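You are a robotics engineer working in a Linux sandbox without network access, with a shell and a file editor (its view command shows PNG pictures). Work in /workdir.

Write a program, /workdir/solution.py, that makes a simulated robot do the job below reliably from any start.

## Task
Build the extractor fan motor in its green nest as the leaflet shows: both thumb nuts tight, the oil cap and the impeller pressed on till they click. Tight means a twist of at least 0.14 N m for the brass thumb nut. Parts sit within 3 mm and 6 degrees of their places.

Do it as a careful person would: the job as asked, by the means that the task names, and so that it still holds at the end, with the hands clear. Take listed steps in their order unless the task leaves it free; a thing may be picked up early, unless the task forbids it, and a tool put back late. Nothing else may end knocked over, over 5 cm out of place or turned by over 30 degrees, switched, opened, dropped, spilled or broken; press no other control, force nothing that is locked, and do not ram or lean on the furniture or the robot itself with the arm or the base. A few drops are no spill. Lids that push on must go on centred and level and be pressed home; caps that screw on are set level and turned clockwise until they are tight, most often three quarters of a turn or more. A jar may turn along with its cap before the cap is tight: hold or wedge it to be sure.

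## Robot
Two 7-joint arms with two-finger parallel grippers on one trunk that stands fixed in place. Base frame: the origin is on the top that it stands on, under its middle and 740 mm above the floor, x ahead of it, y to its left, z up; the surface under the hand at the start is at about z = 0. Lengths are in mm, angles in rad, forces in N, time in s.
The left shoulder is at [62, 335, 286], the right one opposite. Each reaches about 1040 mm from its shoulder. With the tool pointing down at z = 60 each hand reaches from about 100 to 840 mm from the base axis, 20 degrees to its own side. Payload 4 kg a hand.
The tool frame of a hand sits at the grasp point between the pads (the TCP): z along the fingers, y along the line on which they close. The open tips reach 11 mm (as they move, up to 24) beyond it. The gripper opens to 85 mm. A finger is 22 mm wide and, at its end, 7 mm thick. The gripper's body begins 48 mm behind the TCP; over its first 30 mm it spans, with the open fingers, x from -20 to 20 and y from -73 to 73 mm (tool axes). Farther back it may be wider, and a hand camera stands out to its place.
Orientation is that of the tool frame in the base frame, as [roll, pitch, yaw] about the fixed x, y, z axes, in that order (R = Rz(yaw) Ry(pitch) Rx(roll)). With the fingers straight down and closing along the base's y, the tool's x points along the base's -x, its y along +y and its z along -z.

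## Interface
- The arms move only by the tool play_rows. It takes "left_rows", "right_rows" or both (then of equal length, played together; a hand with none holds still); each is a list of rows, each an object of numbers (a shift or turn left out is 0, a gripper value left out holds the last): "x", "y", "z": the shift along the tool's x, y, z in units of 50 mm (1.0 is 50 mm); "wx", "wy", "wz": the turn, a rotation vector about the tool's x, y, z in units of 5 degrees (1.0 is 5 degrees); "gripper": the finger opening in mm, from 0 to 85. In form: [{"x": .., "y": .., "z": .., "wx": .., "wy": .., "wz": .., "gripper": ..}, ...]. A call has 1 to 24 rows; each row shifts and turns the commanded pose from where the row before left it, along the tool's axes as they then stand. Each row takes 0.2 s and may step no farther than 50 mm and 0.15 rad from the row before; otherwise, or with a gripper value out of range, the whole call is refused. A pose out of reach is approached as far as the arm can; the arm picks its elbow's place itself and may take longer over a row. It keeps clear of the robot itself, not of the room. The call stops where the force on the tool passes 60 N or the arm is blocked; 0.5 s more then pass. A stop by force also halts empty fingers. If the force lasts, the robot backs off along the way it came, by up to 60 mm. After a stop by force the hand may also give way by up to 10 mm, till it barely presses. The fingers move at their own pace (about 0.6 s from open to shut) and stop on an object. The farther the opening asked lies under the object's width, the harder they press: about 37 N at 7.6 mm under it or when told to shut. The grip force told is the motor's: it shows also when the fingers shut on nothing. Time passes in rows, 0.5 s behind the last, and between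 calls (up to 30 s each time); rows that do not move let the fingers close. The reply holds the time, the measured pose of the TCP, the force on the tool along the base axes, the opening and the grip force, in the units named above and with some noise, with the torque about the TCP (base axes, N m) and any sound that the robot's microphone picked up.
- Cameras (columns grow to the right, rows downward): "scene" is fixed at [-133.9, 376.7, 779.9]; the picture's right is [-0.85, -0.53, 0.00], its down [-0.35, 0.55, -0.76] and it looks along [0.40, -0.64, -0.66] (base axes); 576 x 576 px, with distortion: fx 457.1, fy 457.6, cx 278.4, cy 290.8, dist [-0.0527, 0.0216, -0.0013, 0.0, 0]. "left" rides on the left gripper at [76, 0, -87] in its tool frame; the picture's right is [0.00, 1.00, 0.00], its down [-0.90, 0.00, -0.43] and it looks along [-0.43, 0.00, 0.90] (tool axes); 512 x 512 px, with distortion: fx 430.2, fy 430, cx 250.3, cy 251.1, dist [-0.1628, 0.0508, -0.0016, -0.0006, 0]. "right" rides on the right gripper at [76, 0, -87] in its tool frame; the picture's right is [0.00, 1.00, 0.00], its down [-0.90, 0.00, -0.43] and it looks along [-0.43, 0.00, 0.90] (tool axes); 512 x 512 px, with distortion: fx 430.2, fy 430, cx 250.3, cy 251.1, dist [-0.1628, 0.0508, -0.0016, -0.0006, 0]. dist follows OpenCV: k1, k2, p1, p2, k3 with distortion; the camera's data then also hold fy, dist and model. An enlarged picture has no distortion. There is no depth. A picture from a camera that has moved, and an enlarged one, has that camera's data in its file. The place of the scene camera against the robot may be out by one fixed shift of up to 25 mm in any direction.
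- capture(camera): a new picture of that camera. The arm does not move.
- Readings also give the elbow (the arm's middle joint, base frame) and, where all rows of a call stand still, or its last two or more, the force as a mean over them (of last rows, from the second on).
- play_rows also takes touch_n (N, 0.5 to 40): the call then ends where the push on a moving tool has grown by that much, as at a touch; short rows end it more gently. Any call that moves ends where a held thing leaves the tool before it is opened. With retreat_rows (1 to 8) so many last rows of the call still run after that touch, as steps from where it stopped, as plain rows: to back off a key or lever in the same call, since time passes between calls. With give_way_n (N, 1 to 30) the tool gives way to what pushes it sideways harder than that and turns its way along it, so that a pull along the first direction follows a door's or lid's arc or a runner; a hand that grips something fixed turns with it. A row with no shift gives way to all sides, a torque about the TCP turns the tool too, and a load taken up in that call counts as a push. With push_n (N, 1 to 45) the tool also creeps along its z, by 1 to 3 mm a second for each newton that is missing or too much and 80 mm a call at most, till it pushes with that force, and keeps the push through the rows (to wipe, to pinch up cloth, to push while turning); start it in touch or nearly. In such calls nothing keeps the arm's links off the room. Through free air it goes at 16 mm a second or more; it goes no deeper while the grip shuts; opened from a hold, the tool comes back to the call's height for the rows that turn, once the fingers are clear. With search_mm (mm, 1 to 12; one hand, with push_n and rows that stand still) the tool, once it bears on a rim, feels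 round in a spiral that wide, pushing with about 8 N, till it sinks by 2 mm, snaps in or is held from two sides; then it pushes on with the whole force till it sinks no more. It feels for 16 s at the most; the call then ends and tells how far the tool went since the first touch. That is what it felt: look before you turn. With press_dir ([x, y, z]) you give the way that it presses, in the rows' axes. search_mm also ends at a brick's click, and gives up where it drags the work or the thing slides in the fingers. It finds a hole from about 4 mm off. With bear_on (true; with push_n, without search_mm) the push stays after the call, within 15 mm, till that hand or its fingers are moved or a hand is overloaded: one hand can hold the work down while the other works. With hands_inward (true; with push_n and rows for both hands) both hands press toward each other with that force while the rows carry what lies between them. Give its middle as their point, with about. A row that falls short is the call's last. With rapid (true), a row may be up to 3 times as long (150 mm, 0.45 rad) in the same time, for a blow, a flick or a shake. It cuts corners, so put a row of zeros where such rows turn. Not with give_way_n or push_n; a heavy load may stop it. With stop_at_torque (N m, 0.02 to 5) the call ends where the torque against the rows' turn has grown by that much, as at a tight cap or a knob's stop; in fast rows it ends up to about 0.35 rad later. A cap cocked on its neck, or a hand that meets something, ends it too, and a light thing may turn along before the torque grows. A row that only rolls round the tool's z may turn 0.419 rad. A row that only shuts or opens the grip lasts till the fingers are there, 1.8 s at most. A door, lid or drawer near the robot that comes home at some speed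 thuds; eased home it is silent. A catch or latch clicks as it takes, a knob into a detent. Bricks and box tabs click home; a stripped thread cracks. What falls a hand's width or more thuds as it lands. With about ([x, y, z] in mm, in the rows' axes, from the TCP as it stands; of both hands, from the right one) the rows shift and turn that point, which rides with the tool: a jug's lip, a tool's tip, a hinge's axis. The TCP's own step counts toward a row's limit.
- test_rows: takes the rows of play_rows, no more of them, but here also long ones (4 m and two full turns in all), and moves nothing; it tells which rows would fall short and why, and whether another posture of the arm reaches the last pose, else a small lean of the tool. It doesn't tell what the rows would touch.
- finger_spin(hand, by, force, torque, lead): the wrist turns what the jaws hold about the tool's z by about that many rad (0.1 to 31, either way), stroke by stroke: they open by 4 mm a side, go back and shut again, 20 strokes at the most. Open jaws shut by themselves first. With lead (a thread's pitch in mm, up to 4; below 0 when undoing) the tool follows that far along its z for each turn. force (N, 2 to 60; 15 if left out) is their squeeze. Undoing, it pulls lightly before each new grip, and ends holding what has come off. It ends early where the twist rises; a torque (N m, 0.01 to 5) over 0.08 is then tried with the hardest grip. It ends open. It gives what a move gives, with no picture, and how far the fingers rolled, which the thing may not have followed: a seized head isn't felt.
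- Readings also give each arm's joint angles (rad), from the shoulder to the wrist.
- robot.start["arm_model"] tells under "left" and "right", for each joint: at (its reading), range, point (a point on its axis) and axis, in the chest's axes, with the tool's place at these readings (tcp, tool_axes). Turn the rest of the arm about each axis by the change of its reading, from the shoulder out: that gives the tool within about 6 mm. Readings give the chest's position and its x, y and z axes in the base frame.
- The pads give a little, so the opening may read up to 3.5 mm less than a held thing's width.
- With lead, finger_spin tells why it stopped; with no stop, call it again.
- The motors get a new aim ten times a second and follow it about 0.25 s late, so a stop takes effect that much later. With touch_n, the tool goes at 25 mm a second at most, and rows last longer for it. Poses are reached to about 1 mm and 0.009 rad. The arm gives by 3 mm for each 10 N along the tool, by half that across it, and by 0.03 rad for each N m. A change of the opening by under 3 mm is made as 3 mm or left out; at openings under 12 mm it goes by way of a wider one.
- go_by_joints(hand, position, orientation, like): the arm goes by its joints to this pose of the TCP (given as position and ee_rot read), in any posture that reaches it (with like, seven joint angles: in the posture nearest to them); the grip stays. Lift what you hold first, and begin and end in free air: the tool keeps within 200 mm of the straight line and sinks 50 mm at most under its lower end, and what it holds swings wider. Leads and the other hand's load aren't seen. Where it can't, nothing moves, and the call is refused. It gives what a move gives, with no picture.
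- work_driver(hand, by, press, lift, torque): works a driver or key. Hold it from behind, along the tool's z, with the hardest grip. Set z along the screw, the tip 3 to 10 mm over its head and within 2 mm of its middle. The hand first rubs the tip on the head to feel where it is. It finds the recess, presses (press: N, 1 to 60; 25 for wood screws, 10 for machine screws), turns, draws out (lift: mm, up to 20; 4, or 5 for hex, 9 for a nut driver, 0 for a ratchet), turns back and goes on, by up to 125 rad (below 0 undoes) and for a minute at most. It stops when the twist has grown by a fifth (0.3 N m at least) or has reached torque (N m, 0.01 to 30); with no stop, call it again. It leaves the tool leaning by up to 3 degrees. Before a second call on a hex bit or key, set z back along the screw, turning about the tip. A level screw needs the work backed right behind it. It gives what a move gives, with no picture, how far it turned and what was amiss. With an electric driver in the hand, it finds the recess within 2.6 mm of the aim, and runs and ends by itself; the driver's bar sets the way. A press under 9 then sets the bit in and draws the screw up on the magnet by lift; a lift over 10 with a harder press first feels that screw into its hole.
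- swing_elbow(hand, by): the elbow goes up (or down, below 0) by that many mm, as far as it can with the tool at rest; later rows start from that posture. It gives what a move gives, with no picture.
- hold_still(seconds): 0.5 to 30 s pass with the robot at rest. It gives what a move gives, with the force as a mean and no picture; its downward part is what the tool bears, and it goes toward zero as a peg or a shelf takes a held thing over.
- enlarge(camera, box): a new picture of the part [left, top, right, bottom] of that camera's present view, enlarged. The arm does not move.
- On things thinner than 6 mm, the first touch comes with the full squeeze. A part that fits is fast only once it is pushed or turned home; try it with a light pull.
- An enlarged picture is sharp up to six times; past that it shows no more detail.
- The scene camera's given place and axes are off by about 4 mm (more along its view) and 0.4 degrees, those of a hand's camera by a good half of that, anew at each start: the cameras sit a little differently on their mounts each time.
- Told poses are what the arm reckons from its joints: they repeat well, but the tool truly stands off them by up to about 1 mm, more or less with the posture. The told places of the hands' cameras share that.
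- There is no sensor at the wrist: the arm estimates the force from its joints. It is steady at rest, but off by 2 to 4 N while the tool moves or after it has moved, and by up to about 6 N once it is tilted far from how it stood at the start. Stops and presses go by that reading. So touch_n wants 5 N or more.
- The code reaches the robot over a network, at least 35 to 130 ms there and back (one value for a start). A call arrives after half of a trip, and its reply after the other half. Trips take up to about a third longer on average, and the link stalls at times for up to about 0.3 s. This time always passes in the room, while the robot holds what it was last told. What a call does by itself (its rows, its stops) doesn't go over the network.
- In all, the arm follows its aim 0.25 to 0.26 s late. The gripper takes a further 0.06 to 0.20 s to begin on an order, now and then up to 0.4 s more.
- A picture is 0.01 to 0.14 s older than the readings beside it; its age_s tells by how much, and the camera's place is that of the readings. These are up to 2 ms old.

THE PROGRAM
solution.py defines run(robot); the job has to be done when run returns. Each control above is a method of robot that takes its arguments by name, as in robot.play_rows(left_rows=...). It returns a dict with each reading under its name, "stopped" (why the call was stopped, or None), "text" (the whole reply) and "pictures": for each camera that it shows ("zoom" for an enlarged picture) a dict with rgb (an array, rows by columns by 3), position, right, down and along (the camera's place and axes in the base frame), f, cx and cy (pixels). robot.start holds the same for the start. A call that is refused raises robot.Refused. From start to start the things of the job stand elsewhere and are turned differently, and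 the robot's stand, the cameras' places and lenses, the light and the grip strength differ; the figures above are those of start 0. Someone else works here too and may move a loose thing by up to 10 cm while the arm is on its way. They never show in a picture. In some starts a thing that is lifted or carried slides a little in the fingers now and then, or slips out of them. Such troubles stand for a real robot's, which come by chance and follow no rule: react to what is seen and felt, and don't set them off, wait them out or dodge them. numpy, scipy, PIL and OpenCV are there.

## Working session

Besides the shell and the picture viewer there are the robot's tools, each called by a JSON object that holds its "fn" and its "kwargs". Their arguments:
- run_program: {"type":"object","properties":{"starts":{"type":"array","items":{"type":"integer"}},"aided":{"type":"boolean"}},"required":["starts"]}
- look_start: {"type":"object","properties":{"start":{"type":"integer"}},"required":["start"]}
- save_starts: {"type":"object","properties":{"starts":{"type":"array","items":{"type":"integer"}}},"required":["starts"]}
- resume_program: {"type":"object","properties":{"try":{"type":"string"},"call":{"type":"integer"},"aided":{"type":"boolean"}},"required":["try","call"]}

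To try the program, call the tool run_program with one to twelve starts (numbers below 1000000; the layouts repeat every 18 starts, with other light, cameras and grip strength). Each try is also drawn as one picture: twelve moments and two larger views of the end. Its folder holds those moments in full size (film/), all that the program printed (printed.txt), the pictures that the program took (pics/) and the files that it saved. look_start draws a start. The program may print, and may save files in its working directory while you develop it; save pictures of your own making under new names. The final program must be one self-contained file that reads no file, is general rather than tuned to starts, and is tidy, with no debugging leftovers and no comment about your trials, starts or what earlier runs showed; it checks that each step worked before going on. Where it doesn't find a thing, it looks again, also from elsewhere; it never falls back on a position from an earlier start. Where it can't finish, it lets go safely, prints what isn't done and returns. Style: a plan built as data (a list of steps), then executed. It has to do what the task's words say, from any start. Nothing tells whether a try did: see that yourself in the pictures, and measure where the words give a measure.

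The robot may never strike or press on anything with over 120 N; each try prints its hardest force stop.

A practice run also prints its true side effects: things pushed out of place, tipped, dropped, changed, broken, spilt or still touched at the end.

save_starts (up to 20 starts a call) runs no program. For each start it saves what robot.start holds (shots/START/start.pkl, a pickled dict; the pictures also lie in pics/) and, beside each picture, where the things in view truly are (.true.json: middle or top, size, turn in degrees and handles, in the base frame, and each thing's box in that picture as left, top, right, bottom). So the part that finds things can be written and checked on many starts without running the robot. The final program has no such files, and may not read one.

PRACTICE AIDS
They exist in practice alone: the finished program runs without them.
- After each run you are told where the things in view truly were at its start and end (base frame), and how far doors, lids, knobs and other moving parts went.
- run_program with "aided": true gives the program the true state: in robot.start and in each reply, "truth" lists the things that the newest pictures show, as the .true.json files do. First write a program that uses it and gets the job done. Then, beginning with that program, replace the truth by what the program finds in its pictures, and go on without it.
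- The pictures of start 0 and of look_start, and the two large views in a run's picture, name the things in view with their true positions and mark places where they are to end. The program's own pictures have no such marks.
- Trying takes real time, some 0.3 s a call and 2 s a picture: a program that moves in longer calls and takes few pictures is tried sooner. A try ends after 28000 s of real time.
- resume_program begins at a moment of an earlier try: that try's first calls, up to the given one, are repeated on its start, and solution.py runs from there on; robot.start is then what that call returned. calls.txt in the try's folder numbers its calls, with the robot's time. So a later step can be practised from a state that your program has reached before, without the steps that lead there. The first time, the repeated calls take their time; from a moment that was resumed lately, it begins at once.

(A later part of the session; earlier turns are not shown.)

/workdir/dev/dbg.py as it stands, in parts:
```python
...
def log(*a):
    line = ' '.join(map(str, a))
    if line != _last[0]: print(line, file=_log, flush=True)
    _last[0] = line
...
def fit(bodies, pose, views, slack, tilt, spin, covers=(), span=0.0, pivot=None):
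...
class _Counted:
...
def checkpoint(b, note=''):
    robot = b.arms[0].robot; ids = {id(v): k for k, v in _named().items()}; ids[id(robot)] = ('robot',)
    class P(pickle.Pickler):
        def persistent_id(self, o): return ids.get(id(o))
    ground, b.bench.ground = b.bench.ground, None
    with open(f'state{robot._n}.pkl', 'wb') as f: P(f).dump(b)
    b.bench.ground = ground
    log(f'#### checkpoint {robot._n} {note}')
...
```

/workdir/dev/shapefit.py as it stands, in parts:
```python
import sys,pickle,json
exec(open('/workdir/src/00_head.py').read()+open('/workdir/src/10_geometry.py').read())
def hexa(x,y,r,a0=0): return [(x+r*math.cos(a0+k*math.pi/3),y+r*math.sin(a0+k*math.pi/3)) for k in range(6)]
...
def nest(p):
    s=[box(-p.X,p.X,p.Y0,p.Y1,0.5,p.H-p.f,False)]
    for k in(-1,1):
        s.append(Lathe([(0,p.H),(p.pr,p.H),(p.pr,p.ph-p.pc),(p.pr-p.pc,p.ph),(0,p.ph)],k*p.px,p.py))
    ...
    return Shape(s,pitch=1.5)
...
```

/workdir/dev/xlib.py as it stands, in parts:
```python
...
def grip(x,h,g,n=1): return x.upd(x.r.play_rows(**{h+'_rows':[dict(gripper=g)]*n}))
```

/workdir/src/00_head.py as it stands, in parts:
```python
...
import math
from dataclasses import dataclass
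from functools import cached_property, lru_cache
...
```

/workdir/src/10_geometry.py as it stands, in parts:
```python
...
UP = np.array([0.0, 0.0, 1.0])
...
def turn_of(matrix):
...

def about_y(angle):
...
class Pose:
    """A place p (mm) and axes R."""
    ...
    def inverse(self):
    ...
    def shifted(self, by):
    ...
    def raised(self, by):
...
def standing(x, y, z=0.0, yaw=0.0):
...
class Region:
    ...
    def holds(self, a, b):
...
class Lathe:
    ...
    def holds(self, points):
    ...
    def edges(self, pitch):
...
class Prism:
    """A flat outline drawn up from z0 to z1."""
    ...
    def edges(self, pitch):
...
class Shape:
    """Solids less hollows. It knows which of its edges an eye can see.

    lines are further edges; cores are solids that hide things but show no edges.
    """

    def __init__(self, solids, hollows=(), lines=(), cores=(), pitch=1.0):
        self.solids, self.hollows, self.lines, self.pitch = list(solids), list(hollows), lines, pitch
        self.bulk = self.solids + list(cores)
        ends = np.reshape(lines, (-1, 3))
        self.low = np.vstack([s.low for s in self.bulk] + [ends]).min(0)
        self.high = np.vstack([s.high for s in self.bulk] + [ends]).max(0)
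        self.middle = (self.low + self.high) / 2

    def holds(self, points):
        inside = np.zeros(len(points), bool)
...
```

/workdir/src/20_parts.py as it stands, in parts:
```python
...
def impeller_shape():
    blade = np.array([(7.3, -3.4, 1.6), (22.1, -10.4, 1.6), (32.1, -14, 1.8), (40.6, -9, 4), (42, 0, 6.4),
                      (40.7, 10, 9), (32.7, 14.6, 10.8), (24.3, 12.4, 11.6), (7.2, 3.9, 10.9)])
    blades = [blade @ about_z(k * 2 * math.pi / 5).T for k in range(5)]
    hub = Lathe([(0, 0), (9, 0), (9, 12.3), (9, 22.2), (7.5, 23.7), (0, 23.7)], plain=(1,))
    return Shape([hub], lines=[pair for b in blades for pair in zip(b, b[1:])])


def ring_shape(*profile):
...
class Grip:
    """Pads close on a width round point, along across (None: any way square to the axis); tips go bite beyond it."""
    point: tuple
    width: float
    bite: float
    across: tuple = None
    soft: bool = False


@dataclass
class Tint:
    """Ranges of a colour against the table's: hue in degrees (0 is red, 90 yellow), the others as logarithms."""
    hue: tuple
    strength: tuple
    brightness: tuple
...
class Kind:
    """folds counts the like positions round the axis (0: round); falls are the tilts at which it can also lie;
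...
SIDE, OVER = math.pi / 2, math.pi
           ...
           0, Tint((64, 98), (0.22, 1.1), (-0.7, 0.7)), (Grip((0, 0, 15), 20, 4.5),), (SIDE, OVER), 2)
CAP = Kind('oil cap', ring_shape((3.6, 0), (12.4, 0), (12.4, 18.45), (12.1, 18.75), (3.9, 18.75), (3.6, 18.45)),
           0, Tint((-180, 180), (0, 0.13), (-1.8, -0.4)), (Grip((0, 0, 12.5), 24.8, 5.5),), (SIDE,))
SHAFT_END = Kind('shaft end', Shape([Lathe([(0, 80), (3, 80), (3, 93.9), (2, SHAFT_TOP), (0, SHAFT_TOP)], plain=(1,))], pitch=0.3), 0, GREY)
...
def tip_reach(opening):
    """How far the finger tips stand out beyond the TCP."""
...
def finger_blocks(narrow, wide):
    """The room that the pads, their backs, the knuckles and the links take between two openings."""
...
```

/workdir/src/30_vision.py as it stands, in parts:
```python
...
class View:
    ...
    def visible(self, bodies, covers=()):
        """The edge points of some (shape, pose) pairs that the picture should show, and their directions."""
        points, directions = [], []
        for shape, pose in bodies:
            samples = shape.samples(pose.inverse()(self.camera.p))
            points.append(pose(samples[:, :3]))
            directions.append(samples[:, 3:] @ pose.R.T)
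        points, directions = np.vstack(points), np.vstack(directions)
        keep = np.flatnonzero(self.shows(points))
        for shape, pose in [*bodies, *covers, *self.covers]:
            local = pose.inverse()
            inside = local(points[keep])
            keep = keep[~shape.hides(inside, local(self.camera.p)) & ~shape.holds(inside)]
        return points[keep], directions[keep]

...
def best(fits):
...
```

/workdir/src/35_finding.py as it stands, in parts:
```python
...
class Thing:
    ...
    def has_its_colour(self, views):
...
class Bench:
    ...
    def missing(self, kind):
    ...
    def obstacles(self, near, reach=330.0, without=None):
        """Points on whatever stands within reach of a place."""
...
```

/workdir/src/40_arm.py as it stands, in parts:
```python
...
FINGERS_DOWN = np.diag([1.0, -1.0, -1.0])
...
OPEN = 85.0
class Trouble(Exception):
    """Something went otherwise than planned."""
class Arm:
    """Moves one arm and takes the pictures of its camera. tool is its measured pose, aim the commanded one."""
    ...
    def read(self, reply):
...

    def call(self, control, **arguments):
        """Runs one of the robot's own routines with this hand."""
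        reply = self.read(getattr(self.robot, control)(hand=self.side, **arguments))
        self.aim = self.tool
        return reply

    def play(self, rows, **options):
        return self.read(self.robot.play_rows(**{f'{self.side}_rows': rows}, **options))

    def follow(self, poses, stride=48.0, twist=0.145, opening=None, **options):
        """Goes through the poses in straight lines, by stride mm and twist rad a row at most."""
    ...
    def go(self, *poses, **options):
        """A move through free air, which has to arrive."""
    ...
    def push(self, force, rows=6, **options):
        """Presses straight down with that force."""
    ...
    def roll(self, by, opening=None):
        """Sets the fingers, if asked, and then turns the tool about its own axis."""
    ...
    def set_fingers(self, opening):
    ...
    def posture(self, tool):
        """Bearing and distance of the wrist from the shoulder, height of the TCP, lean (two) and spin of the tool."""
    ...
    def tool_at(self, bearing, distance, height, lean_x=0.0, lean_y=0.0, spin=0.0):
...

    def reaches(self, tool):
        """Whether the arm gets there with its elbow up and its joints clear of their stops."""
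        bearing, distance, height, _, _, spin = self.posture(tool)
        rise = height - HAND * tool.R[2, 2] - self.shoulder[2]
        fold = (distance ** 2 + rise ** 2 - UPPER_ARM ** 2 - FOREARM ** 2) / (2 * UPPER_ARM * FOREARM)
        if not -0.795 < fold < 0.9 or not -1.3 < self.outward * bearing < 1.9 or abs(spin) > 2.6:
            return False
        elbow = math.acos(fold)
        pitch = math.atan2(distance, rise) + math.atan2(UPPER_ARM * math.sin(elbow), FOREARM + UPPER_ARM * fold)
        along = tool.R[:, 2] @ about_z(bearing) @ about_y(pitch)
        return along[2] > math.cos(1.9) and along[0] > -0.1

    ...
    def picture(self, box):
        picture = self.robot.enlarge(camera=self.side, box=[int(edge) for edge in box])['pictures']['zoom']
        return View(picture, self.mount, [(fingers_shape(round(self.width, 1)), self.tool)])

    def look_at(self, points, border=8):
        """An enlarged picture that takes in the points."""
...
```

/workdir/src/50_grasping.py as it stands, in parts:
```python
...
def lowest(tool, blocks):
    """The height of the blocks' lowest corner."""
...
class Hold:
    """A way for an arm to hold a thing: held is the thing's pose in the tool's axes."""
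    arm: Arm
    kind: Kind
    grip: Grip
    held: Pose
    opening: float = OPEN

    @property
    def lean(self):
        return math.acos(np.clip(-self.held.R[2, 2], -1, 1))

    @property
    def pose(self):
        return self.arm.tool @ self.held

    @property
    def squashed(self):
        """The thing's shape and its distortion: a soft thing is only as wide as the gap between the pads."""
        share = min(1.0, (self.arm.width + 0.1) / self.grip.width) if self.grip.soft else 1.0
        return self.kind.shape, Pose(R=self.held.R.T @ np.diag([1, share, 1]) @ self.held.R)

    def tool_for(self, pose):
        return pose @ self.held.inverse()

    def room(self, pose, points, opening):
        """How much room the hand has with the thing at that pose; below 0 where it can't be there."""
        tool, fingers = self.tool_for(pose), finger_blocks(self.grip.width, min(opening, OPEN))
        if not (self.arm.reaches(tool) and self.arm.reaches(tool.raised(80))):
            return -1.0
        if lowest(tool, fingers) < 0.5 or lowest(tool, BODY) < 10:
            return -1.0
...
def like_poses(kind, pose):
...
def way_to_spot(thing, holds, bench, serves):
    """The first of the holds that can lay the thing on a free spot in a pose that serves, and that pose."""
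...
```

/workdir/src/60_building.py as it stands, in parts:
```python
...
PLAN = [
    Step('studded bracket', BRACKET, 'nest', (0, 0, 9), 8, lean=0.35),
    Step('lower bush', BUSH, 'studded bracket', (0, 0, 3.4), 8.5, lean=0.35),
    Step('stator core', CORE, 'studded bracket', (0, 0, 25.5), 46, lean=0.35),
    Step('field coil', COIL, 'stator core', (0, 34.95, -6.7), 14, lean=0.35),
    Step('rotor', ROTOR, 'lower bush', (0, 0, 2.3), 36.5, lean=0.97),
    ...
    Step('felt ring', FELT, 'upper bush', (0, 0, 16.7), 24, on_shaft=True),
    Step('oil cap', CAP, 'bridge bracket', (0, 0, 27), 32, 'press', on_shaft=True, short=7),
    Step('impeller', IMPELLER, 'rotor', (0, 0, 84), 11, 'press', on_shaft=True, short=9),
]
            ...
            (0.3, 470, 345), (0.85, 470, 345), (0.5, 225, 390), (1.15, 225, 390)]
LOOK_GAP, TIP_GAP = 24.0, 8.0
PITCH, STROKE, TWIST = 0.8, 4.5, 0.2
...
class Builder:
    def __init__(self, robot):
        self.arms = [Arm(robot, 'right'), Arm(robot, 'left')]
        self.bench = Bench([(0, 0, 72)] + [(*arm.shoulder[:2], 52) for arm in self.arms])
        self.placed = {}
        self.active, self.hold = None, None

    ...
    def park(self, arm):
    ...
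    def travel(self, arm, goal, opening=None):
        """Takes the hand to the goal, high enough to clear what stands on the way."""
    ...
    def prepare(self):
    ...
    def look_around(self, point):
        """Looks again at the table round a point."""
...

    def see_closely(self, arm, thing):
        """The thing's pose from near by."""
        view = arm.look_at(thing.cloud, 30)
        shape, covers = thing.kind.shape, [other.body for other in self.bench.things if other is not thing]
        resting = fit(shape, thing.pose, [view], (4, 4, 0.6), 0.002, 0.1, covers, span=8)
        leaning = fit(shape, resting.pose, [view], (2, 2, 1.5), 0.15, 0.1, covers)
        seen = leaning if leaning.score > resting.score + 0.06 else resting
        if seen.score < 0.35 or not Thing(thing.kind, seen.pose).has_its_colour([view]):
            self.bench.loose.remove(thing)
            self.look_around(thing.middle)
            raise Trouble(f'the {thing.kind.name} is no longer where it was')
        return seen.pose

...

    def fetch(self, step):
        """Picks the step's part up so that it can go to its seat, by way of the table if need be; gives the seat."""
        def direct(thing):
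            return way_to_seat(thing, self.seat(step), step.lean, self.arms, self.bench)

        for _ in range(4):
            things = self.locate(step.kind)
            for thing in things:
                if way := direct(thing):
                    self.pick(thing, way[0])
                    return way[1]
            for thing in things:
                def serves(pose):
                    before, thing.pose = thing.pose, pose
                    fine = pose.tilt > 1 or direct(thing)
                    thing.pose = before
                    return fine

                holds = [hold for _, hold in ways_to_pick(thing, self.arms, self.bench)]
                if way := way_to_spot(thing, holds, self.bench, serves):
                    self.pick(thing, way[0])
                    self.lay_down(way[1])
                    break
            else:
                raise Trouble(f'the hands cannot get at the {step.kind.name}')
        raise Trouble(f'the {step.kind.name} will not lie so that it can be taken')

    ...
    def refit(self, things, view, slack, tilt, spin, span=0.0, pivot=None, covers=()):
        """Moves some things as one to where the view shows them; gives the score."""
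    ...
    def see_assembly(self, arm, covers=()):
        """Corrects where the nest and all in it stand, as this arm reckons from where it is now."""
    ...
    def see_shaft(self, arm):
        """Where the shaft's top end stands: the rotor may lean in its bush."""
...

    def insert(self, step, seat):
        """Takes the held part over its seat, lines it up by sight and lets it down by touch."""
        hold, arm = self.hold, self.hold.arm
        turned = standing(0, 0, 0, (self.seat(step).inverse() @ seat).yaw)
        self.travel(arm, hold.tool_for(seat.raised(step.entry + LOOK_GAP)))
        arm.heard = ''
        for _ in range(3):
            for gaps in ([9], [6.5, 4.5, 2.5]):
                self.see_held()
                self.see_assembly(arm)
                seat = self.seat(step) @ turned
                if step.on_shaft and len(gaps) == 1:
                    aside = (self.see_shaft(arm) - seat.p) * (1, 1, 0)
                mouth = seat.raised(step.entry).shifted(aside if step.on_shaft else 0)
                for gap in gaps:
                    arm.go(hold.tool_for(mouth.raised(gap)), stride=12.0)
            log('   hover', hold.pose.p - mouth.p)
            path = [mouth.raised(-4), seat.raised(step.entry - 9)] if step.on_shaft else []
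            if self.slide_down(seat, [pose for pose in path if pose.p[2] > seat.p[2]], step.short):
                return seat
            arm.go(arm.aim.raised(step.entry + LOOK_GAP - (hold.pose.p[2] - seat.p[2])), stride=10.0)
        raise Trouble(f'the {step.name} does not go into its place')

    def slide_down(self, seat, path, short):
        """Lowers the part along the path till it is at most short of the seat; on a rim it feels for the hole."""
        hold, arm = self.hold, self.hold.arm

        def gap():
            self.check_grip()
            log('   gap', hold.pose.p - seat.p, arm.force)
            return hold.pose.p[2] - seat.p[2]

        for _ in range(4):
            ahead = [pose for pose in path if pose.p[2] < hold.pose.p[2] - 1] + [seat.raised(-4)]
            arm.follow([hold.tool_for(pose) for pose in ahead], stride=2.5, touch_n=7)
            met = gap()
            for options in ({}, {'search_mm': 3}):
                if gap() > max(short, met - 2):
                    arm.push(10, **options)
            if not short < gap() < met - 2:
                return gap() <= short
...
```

View /workdir/tmp/m.png

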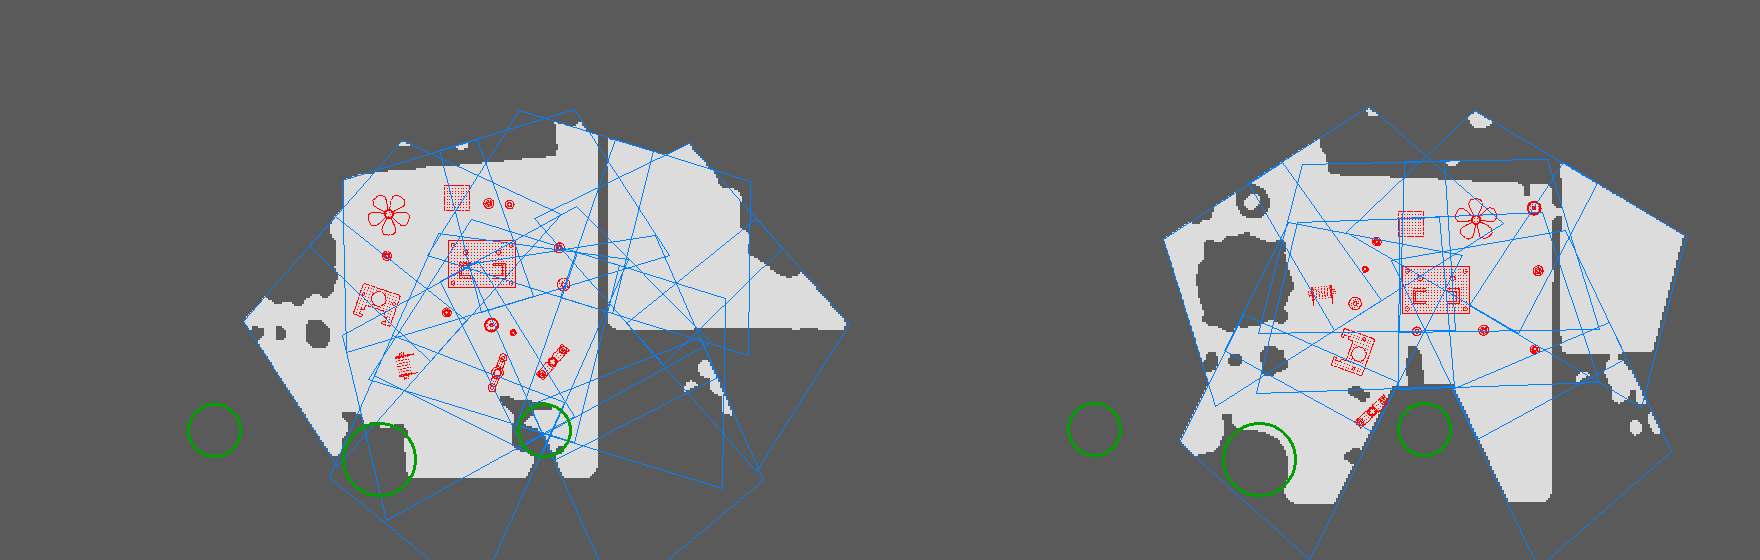

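```bash
cd /workdir && python3 - <<'E'
def sub(p,a,b):
    s=open(p).read(); assert a in s,(p,a); open(p,'w').write(s.replace(a,b,1))
def between(p,a,b,new):
    s=open(p).read(); i=s.index(a); j=s.index(b,i) if b else len(s); open(p,'w').write(s[:i]+new+s[j:])
g='src/10_geometry.py'
sub(g,"""    lines are further edges; cores are solids that hide things but show no edges.
""","""    lines are further edges; cores are solids that hide things but show no edges; screens hide other things only.
""")
sub(g,"lines=(), cores=(), pitch=1.0):","lines=(), cores=(), screens=(), pitch=1.0):")
sub(g,"""        self.middle = (self.low + self.high) / 2
""","""        self.middle = (self.low + self.high) / 2
        self.cover = Shape(self.bulk + list(screens)) if screens else self
""")
sub('src/30_vision.py',"for shape, pose in [*bodies, *covers, *self.covers]:","for shape, pose in [*bodies, *((shape.cover, pose) for shape, pose in [*covers, *self.covers])]:")
q='src/20_parts.py'
sub(q,"for pair in zip(b, b[1:])])","for pair in zip(b, b[1:])],\n                 screens=[Prism(b[:, :2], 2, 11) for b in blades])")
sub(q,"""CAP = Kind('oil cap', ring_shape((3.6, 0), (12.4, 0), (12.4, 18.45), (12.1, 18.75), (3.9, 18.75), (3.6, 18.45)),
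           0, Tint((-180, 180), (0, 0.13), (-1.8, -0.4)), (Grip((0, 0, 12.5), 24.8, 5.5),), (SIDE,))""",
"""CAP = Kind('oil cap', ring_shape((9.3, 0), (12.4, 0), (12.4, 18.45), (12.1, 18.75), (3.9, 18.75), (3.6, 18.45),
                                 (3.6, 16.4), (9.3, 16.4)),
           0, Tint((-180, 180), (0, 0.13), (-1.8, -0.4)), (Grip((0, 0, 12.5), 24.8, 5.5),), (SIDE, OVER))""")
sub(q,"""    soft: bool = False

""","""    soft: bool = False

    @property
    def shut(self):
        \"\"\"The opening to ask for: a firm grip, or a light one on a soft thing.\"\"\"
        return max(0.0, self.width - (3 if self.soft else 8))

""")
a='src/40_arm.py'
sub(a,"""    def call(self, control, **arguments):
        \"\"\"Runs one of the robot's own routines with this hand.\"\"\"
        reply = self.read(getattr(self.robot, control)(hand=self.side, **arguments))
        self.aim = self.tool
        return reply

    def play(self, rows, **options):
        return self.read(self.robot.play_rows(**{f'{self.side}_rows': rows}, **options))
""","""    def send(self, control, **arguments):
        try:
            return getattr(self.robot, control)(**arguments)
        except self.robot.Refused as refusal:
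            raise Trouble(f'{control} was refused: {refusal}') from None

    def call(self, control, **arguments):
        \"\"\"Runs one of the robot's own routines with this hand.\"\"\"
        reply = self.read(self.send(control, hand=self.side, **arguments))
        self.aim = self.tool
        return reply

    def play(self, rows, **options):
        return self.read(self.send('play_rows', **{f'{self.side}_rows': rows}, **options))

    def refresh(self):
        self.read(self.send('hold_still', seconds=0.5))
        self.aim = self.tool
""")
sub(a,"picture = self.robot.enlarge(camera=self.side, box=","picture = self.send('enlarge', camera=self.side, box=")
sub(a,"""    def reaches(self, tool):""","""    def upright(self, place, spin=0.0):
        \"\"\"The tool's pose at a place, with the fingers straight down.\"\"\"
        return self.tool_at(*self.posture(Pose(place, FINGERS_DOWN))[:3], spin=spin)

    def reaches(self, tool):""")
p='src/60_building.py'
between(p,"    def see_closely(","    def fetch(",'''    def lose_sight(self, thing, why):
        self.bench.loose.remove(thing)
        self.lost_at = thing.middle
        raise Trouble(why)

    def see_closely(self, arm, thing):
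        """The thing's pose from near by."""
        view = arm.look_at(thing.cloud, 30)
        shape, covers = thing.kind.shape, [other.body for other in self.bench.things if other is not thing]
        resting = fit(shape, thing.pose, [view], (4, 4, 1.0), 0.002, 0.1, covers, span=8)
        leaning = fit(shape, resting.pose, [view], (2, 2, 1.5), 0.15, 0.1, covers)
        seen = leaning if leaning.score > resting.score + 0.06 else resting
        if seen.score < 0.35 or not Thing(thing.kind, seen.pose).has_its_colour([view]):
            self.lose_sight(thing, f'the {thing.kind.name} is no longer where it was')
        return seen.pose

    def pick(self, thing, hold):
        arm, tool = hold.arm, hold.tool_for(thing.pose)
        rise = max(50.0, thing.cloud[:, 2].max() - lowest(tool, finger_blocks(hold.opening, hold.opening)) + 20)
        self.travel(arm, tool.shifted(-rise * tool.R[:, 2]), hold.opening)
        thing.pose = self.see_closely(arm, thing)
        tool = hold.tool_for(thing.pose)
        above = tool.shifted(-(rise - 10) * tool.R[:, 2])
        arm.go(above)
        arm.follow([tool], stride=5.0, touch_n=9)
        if np.linalg.norm(arm.tool.p - tool.p) > 2.5:
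            arm.follow([above], stride=12.0)
            self.lose_sight(thing, f'the fingers met something on their way to the {thing.kind.name}')
        arm.set_fingers(hold.grip.shut)
        if not hold.as_planned:
            arm.set_fingers(hold.opening)
            arm.follow([above], stride=12.0)
            self.lose_sight(thing, f'the fingers did not close on the {thing.kind.name} as they should')
        self.bench.loose.remove(thing)
        self.hold = hold
        arm.go(arm.aim.raised(25), stride=12.0)
        self.check_grip()

    def check_grip(self):
        if not self.hold.as_planned:
            raise Trouble(f'the fingers no longer hold the {self.hold.kind.name} as they should')

    def see_held(self):
        """Finds how the thing really sits between the fingers; it may have slid or swung there."""
        hold, arm = self.hold, self.hold.arm
        self.check_grip()
        cloud = hold.pose(hold.kind.shape.cloud)
        view = arm.look_at(np.vstack([cloud, cloud - 6 * UP]), 16)
        seen = fit([hold.squashed], hold.pose, [view], 1.5, 0.02, 0.02, span=4)
        if seen.score < 0.5 or np.linalg.norm(seen.pose.p - hold.pose.p) > 2.5:
            slid = best(fit([hold.squashed], pose, [view], 2.5, 0.06, 0.06, span=5) for pose in hold.slid_poses())
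            seen = slid if slid.score > seen.score + 0.03 else seen
        if seen.score < 0.33:
            raise Trouble(f'the {hold.kind.name} is not to be seen between the fingers')
        hold.held = arm.tool.inverse() @ seen.pose

    def let_go(self):
        arm = self.active
        if self.hold:
            arm.set_fingers(max(arm.width, self.hold.grip.width) + 4)
            self.hold = None
        arm.go(arm.tool.raised(65), stride=20.0)

    def lay_down(self, pose):
        """Sets the held thing down by touch; where it can't be seen in the fingers, by touch alone."""
        hold, arm = self.hold, self.hold.arm
        self.travel(arm, hold.tool_for(pose.raised(30)))
        with suppress(Trouble):
            self.see_held()
            arm.go(hold.tool_for(pose.raised(6)))
        if not hold.on_something:
            raise Trouble(f'the {hold.kind.name} has left the fingers')
        arm.follow([hold.tool_for(pose.raised(-1.2))], stride=2.0, touch_n=7)
        self.bench.loose.append(Thing(hold.kind, pose))
        self.let_go()

''')
between(p,"    def insert(",None,'''    def insert(self, step, seat):
        """Takes the held part over its seat, lines it up by sight and lets it down by touch."""
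        hold, arm = self.hold, self.hold.arm
        turned = standing(0, 0, 0, (self.seat(step).inverse() @ seat).yaw)
        self.travel(arm, hold.tool_for(seat.raised(step.entry + LOOK_GAP)))
        arm.heard = ''
        for _ in range(3):
            for gaps in ([9], [6.5, 4.5, 2.5]):
                self.see_held()
                if hold.lean > step.lean + 0.3 or hold.room(seat, self.bench.obstacles(seat.p), hold.grip.width + 3) < 0:
                    raise Trouble(f'the {step.name} has shifted too far in the fingers')
                self.see_assembly(arm)
                seat = self.seat(step) @ turned
                if len(gaps) == 1:
                    aside = (self.see_shaft(arm) - seat.p) * (1, 1, 0) if step.on_shaft else 0
                mouth = seat.raised(step.entry).shifted(aside)
                for gap in gaps:
                    arm.go(hold.tool_for(mouth.raised(gap)), stride=12.0)
            log('   hover', hold.pose.p - mouth.p)
            path = [mouth.raised(-4), seat.raised(step.entry - 9)] if step.on_shaft else []
            if self.slide_down(seat, [pose for pose in path if pose.p[2] > seat.p[2]], step.short):
                return hold.pose
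            arm.go(arm.aim.raised(step.entry + LOOK_GAP - (hold.pose.p[2] - seat.p[2])), stride=10.0)
        raise Trouble(f'the {step.name} does not go into its place')

    def slide_down(self, seat, path, short):
        """Lowers the part along the path till it is at most short of the seat; on a rim it feels for the hole."""
        hold, arm = self.hold, self.hold.arm

        def gap():
            self.check_grip()
            log('   gap', hold.pose.p - seat.p, arm.force)
            return hold.pose.p[2] - seat.p[2]

        for _ in range(4):
            ahead = [pose for pose in path if pose.p[2] < hold.pose.p[2] - 1] + [seat.raised(-4)]
            arm.follow([hold.tool_for(pose) for pose in ahead], stride=2.5, touch_n=7)
            met = gap()
            for options in ({}, {'search_mm': 3}):
                if gap() > max(short, met - 2):
                    arm.push(10, **options)
            if not short < gap() < met - 2:
                return gap() <= short and np.linalg.norm((hold.pose.p - seat.p)[:2]) < 4
            arm.follow([arm.aim.raised(1.5)])
        return False

    def screw(self, step, nut):
        """Runs the nut down in light strokes, with the hand on the stud's axis, and then tightens it."""
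        arm, width, seat = self.active, step.kind.grips[0].width, self.seat(step)
        arm.set_fingers(width + 7)
        self.hold, spin = None, arm.posture(arm.tool)[5]
        arm.go(arm.upright([*nut.p[:2], seat.p[2] + 10.5 + tip_reach(width)], spin), stride=12.0)
        arm.roll(spin - STROKE / 2)
        for _ in range(math.ceil(2 * math.pi * (nut.p[2] - seat.p[2]) / PITCH / STROKE)):
            arm.roll(STROKE, width - 3)
            if arm.width < width - 2:
                raise Trouble('the nut is no longer between the fingers')
            arm.roll(-STROKE, width + 6)
        for _ in range(4):
            reply = arm.call('finger_spin', by=6.0, force=15.0, torque=TWIST, lead=PITCH)
            log('   spin', reply['stopped'], [l for l in reply['text'].splitlines() if 'roll' in l])
            if 'twist' in (reply['stopped'] or ''):
                return
        raise Trouble('the nut does not come tight')

    def press(self, step, pose):
        """Pushes the part home till it clicks: in the grip at first, then with the finger tips on its top."""
        def clicked():
            return 'snap' in arm.heard or 'click' in arm.heard

        arm, seat = self.active, self.seat(step)
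        if self.hold and not clicked():
            arm.push(16, rows=10)
            log('   press', self.hold.pose.p - seat.p, arm.force, arm.heard)
        if not clicked():
            height = seat.p[2] + step.short + step.kind.shape.high[2] + tip_reach(TIP_GAP) + 4
            top = arm.upright([*pose.p[:2], height], arm.posture(arm.tool)[5])
            if self.hold:
                self.let_go()
            arm.set_fingers(TIP_GAP)
            arm.go(top)
            arm.follow([top.raised(-step.short - 6)], stride=2.5, touch_n=7)
        for force in (22, 30, 40):
            if not clicked():
                arm.push(force, rows=10)
                log('   press', force, round(arm.tool.p[2] - tip_reach(TIP_GAP) - seat.p[2] - step.kind.shape.high[2], 2), arm.force, arm.heard)
        if not clicked():
            raise Trouble('it does not click')

    def confirm(self, step, pose):
        """Checks by sight that the part sits in its place, and takes it for built in."""
        arm, seat = self.active, self.seat(step)
        turned = standing(0, 0, 0, step.kind.folds and (seat.inverse() @ pose).yaw)
        thing = Thing(step.kind, seat @ turned)
        self.see_assembly(arm, [thing.body])
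        thing.pose = self.seat(step) @ turned
        score = self.refit([thing], arm.look_at(thing.cloud, 20), (0.6, 0.6, 1.0), 0.02, 0.02, span=3)
        thing.pose = min(like_poses(step.kind, thing.pose), key=lambda like: abs((seat.inverse() @ like).yaw))
        off = self.seat(step).inverse() @ thing.pose
        log('   confirm', step.name, round(score, 2), off.p, np.degrees(turn_of(off.R)))
        if score < 0.3 or np.linalg.norm(off.p) > 3 or off.tilt > 0.08 or step.kind.folds and abs(off.yaw) > 0.09:
            raise Trouble(f'the {step.name} does not sit in its place')
        self.bench.built.append(thing)
        self.placed[step.name] = thing

    # ---- setting things right

    def free_hand(self):
        """Takes the hand up and lays aside what it still holds."""
        arm, hold = self.active, self.hold
        arm.refresh()
        if hold and not hold.on_something:
            self.lost_at, self.hold = hold.pose.p, None
        if not self.hold:
            arm.set_fingers(arm.width + 4)
        arm.go(arm.tool.raised(np.clip(190 - arm.tool.p[2], 2, 25 if hold and self.clear_of_nest(arm) else 150)), stride=12.0)
        if self.hold:
            with suppress(Trouble):
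                self.see_held()
            way = way_to_spot(Thing(hold.kind, hold.pose), [hold], self.bench, lambda pose: True)
            if way is None:
                raise Trouble(f'there is no place to lay the {hold.kind.name} down')
            self.lay_down(way[1])

    def clear_of_nest(self, arm):
        return np.linalg.norm((arm.tool.p - self.bench.nest.middle)[:2]) > 110

    def find_in_place(self, step):
        """The part's pose if it is on its way down to its seat, or there; else None."""
        arm, seat, shape = self.arms[0], self.seat(step), step.kind.shape
        self.travel(arm, arm.upright(seat.p + UP * (step.entry + shape.high[2] + 55)), OPEN)
        self.see_assembly(arm)
        seat = self.seat(step)
        view = arm.look_at(np.vstack([seat(shape.cloud), seat.raised(step.entry)(shape.cloud)]), 16)
        covers = [thing.body for thing in self.bench.fixed]
        seen = best(fit(shape, seat.raised(height), [view], (0.5, 0.5, 2), 0.02, 0.02, covers)
                    for height in np.arange(0, step.entry, 2.5))
        log('   in place', round(seen.score, 2), seen.pose.p - seat.p)
        return seen.pose if seen.score > 0.45 and seen.pose.p[2] > seat.p[2] - 2.5 else None

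    def recover(self, step):
        """Frees the hand after a mishap and looks for the part; gives its pose if it is in its place."""
        self.free_hand()
        lost_at, self.lost_at = self.lost_at, None
        if lost_at is not None and self.bench.missing(step.kind):
            self.look_around(lost_at)
        if self.bench.missing(step.kind) and (pose := self.find_in_place(step)):
            if pose.p[2] - self.seat(step).p[2] < step.short:
                return pose
            self.bench.loose.append(Thing(step.kind, pose))
        return None

    # ---- the steps

    def carry_out(self, step):
        for attempt in range(ATTEMPTS):
            try:
                pose = attempt and self.recover(step) or self.insert(step, self.fetch(step))
                if step.finish != 'set':
                    getattr(self, step.finish)(step, pose)
                self.let_go()
                self.confirm(step, pose)
                return
            except Trouble as trouble:
                print(f'{step.name}: {trouble}')
        raise Trouble(f'the {step.name} could not be built in')

    def stand_down(self):
        """Leaves the hands empty and clear of the work."""
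        for _ in range(3):
            with suppress(Trouble):
                if self.hold:
                    self.free_hand()
                if self.active:
                    self.park(self.active)
                return


def run(robot):
    builder = Builder(robot)
    try:
        builder.prepare()
        for step in PLAN:
            builder.carry_out(step)
    except Trouble as trouble:
        print(f'Stopped: {trouble}.')
    builder.stand_down()
    undone = [step.name for step in PLAN if step.name not in builder.placed]
    print(f'Not built in: {", ".join(undone)}.' if undone else 'The motor is built.')
''')
sub(p,"self.active, self.hold = None, None","self.active, self.hold, self.lost_at = None, None, None")
sub(p,"LOOK_GAP, TIP_GAP = 24.0, 8.0","LOOK_GAP, TIP_GAP, ATTEMPTS = 24.0, 8.0, 8")
sub(p,"(0, 0, 27), 32, 'press', on_shaft=True, short=7)","(0, 0, 27), 32, 'press', on_shaft=True, short=5)")
sub(p,"11, 'press', on_shaft=True, short=9)","11, 'press', on_shaft=True, short=5)")
sub(p,"(0, 0, 84), 11","(0, 0, 83.5), 11.5")
sub('src/00_head.py',"from dataclasses","from contextlib import suppress\nfrom dataclasses")
sub('src/50_grasping.py',"""    @property
    def squashed(self):""","""    @property
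    def on_something(self):
        return self.arm.width > self.grip.shut + 1.0

    @property
    def as_planned(self):
        return self.on_something and -3.8 < self.arm.width - self.grip.width < 1.8

    def slid_poses(self):
        \"\"\"Poses that the thing may have taken by sliding down or swinging between the pads.\"\"\"
        pivot = Pose(self.pose(self.grip.point), self.arm.tool.R)
        return [(pivot @ Pose(R=about_y(angle)) @ pivot.inverse() @ self.pose).raised(-drop)
                for angle in (0, -0.15, 0.15, -0.35, 0.35) for drop in (0, 4, 8, 12)]

    @property
    def squashed(self):""")
E
cat > dev/full.py <<'E'

# ---- development main
LAST = 13
_carry = Builder.carry_out
def carry_out(self, step):
    checkpoint(self, step.name); _carry(self, step)
Builder.carry_out = carry_out
_print = print
def print(*a):
    log('!!', *a); _print(*a)
_send, _truth = Arm.send, {}
def send(self, control, **k):
    r = _send(self, control, **k)
    if control == 'enlarge':
        _truth['now'] = r.get('truth') or []
        for t in _truth['now']: _truth.setdefault('all', []).append(t)
    if control == 'play_rows' and r[self.side + '_gripper_force'] > _truth.get('grip', 0) + 3 and r[self.side + '_grip_width'] > 8:
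        _truth['grip'] = r[self.side + '_gripper_force']; log('   grip force', _truth['grip'])
    return r
Arm.send = send
_recover = Builder.recover
def recover(self, step):
    checkpoint(self, 'recover ' + step.name); log('   hand at', self.active.tool.p)
    _truth['all'] = []
    try: return _recover(self, step)
    finally:
        seen = {(t['name'], *t['centre'], t['tilt']) for t in _truth['all'] if step.kind.name.split()[-1] in t['name'] and 'block' not in t['name']}
        if seen: log('   truth', seen)
Builder.recover = recover
_run = run
def run(robot):
    del PLAN[LAST:]
    _run(_Counted(robot))
E
sed -i 's/^LAST = .*/LAST = 7/' dev/full.py; dev/mk.sh dbg.py full.py; cd dev; timeout 500 python3 t15.py 0 5 16 2>&1 | tail -5
```

```text
1810 solution.py
0  brac:r0 bush:r0 core:r0 coil:r35>r0 roto:r0 spac:r0 brac:r18 nut:l0 nut:r0 bush:r0 ring:r0 cap:l0 impe:r0
5  brac:r0* bush:r0 core:r18*>r0 coil:r0 roto:r0 spac:r0 brac:r0 nut:r35>r0 nut:r10>r0 bush:r18>r0(5s) ring:r0 cap:r26>r0 impe:r0
16  brac:r0 bush:r0 core:r35>r0 coil:r10>r0 roto:r0 spac:r0 brac:r10 nut:r0 nut:r0 bush:r0 ring:r0 cap:r26>r0 impe:r0
```

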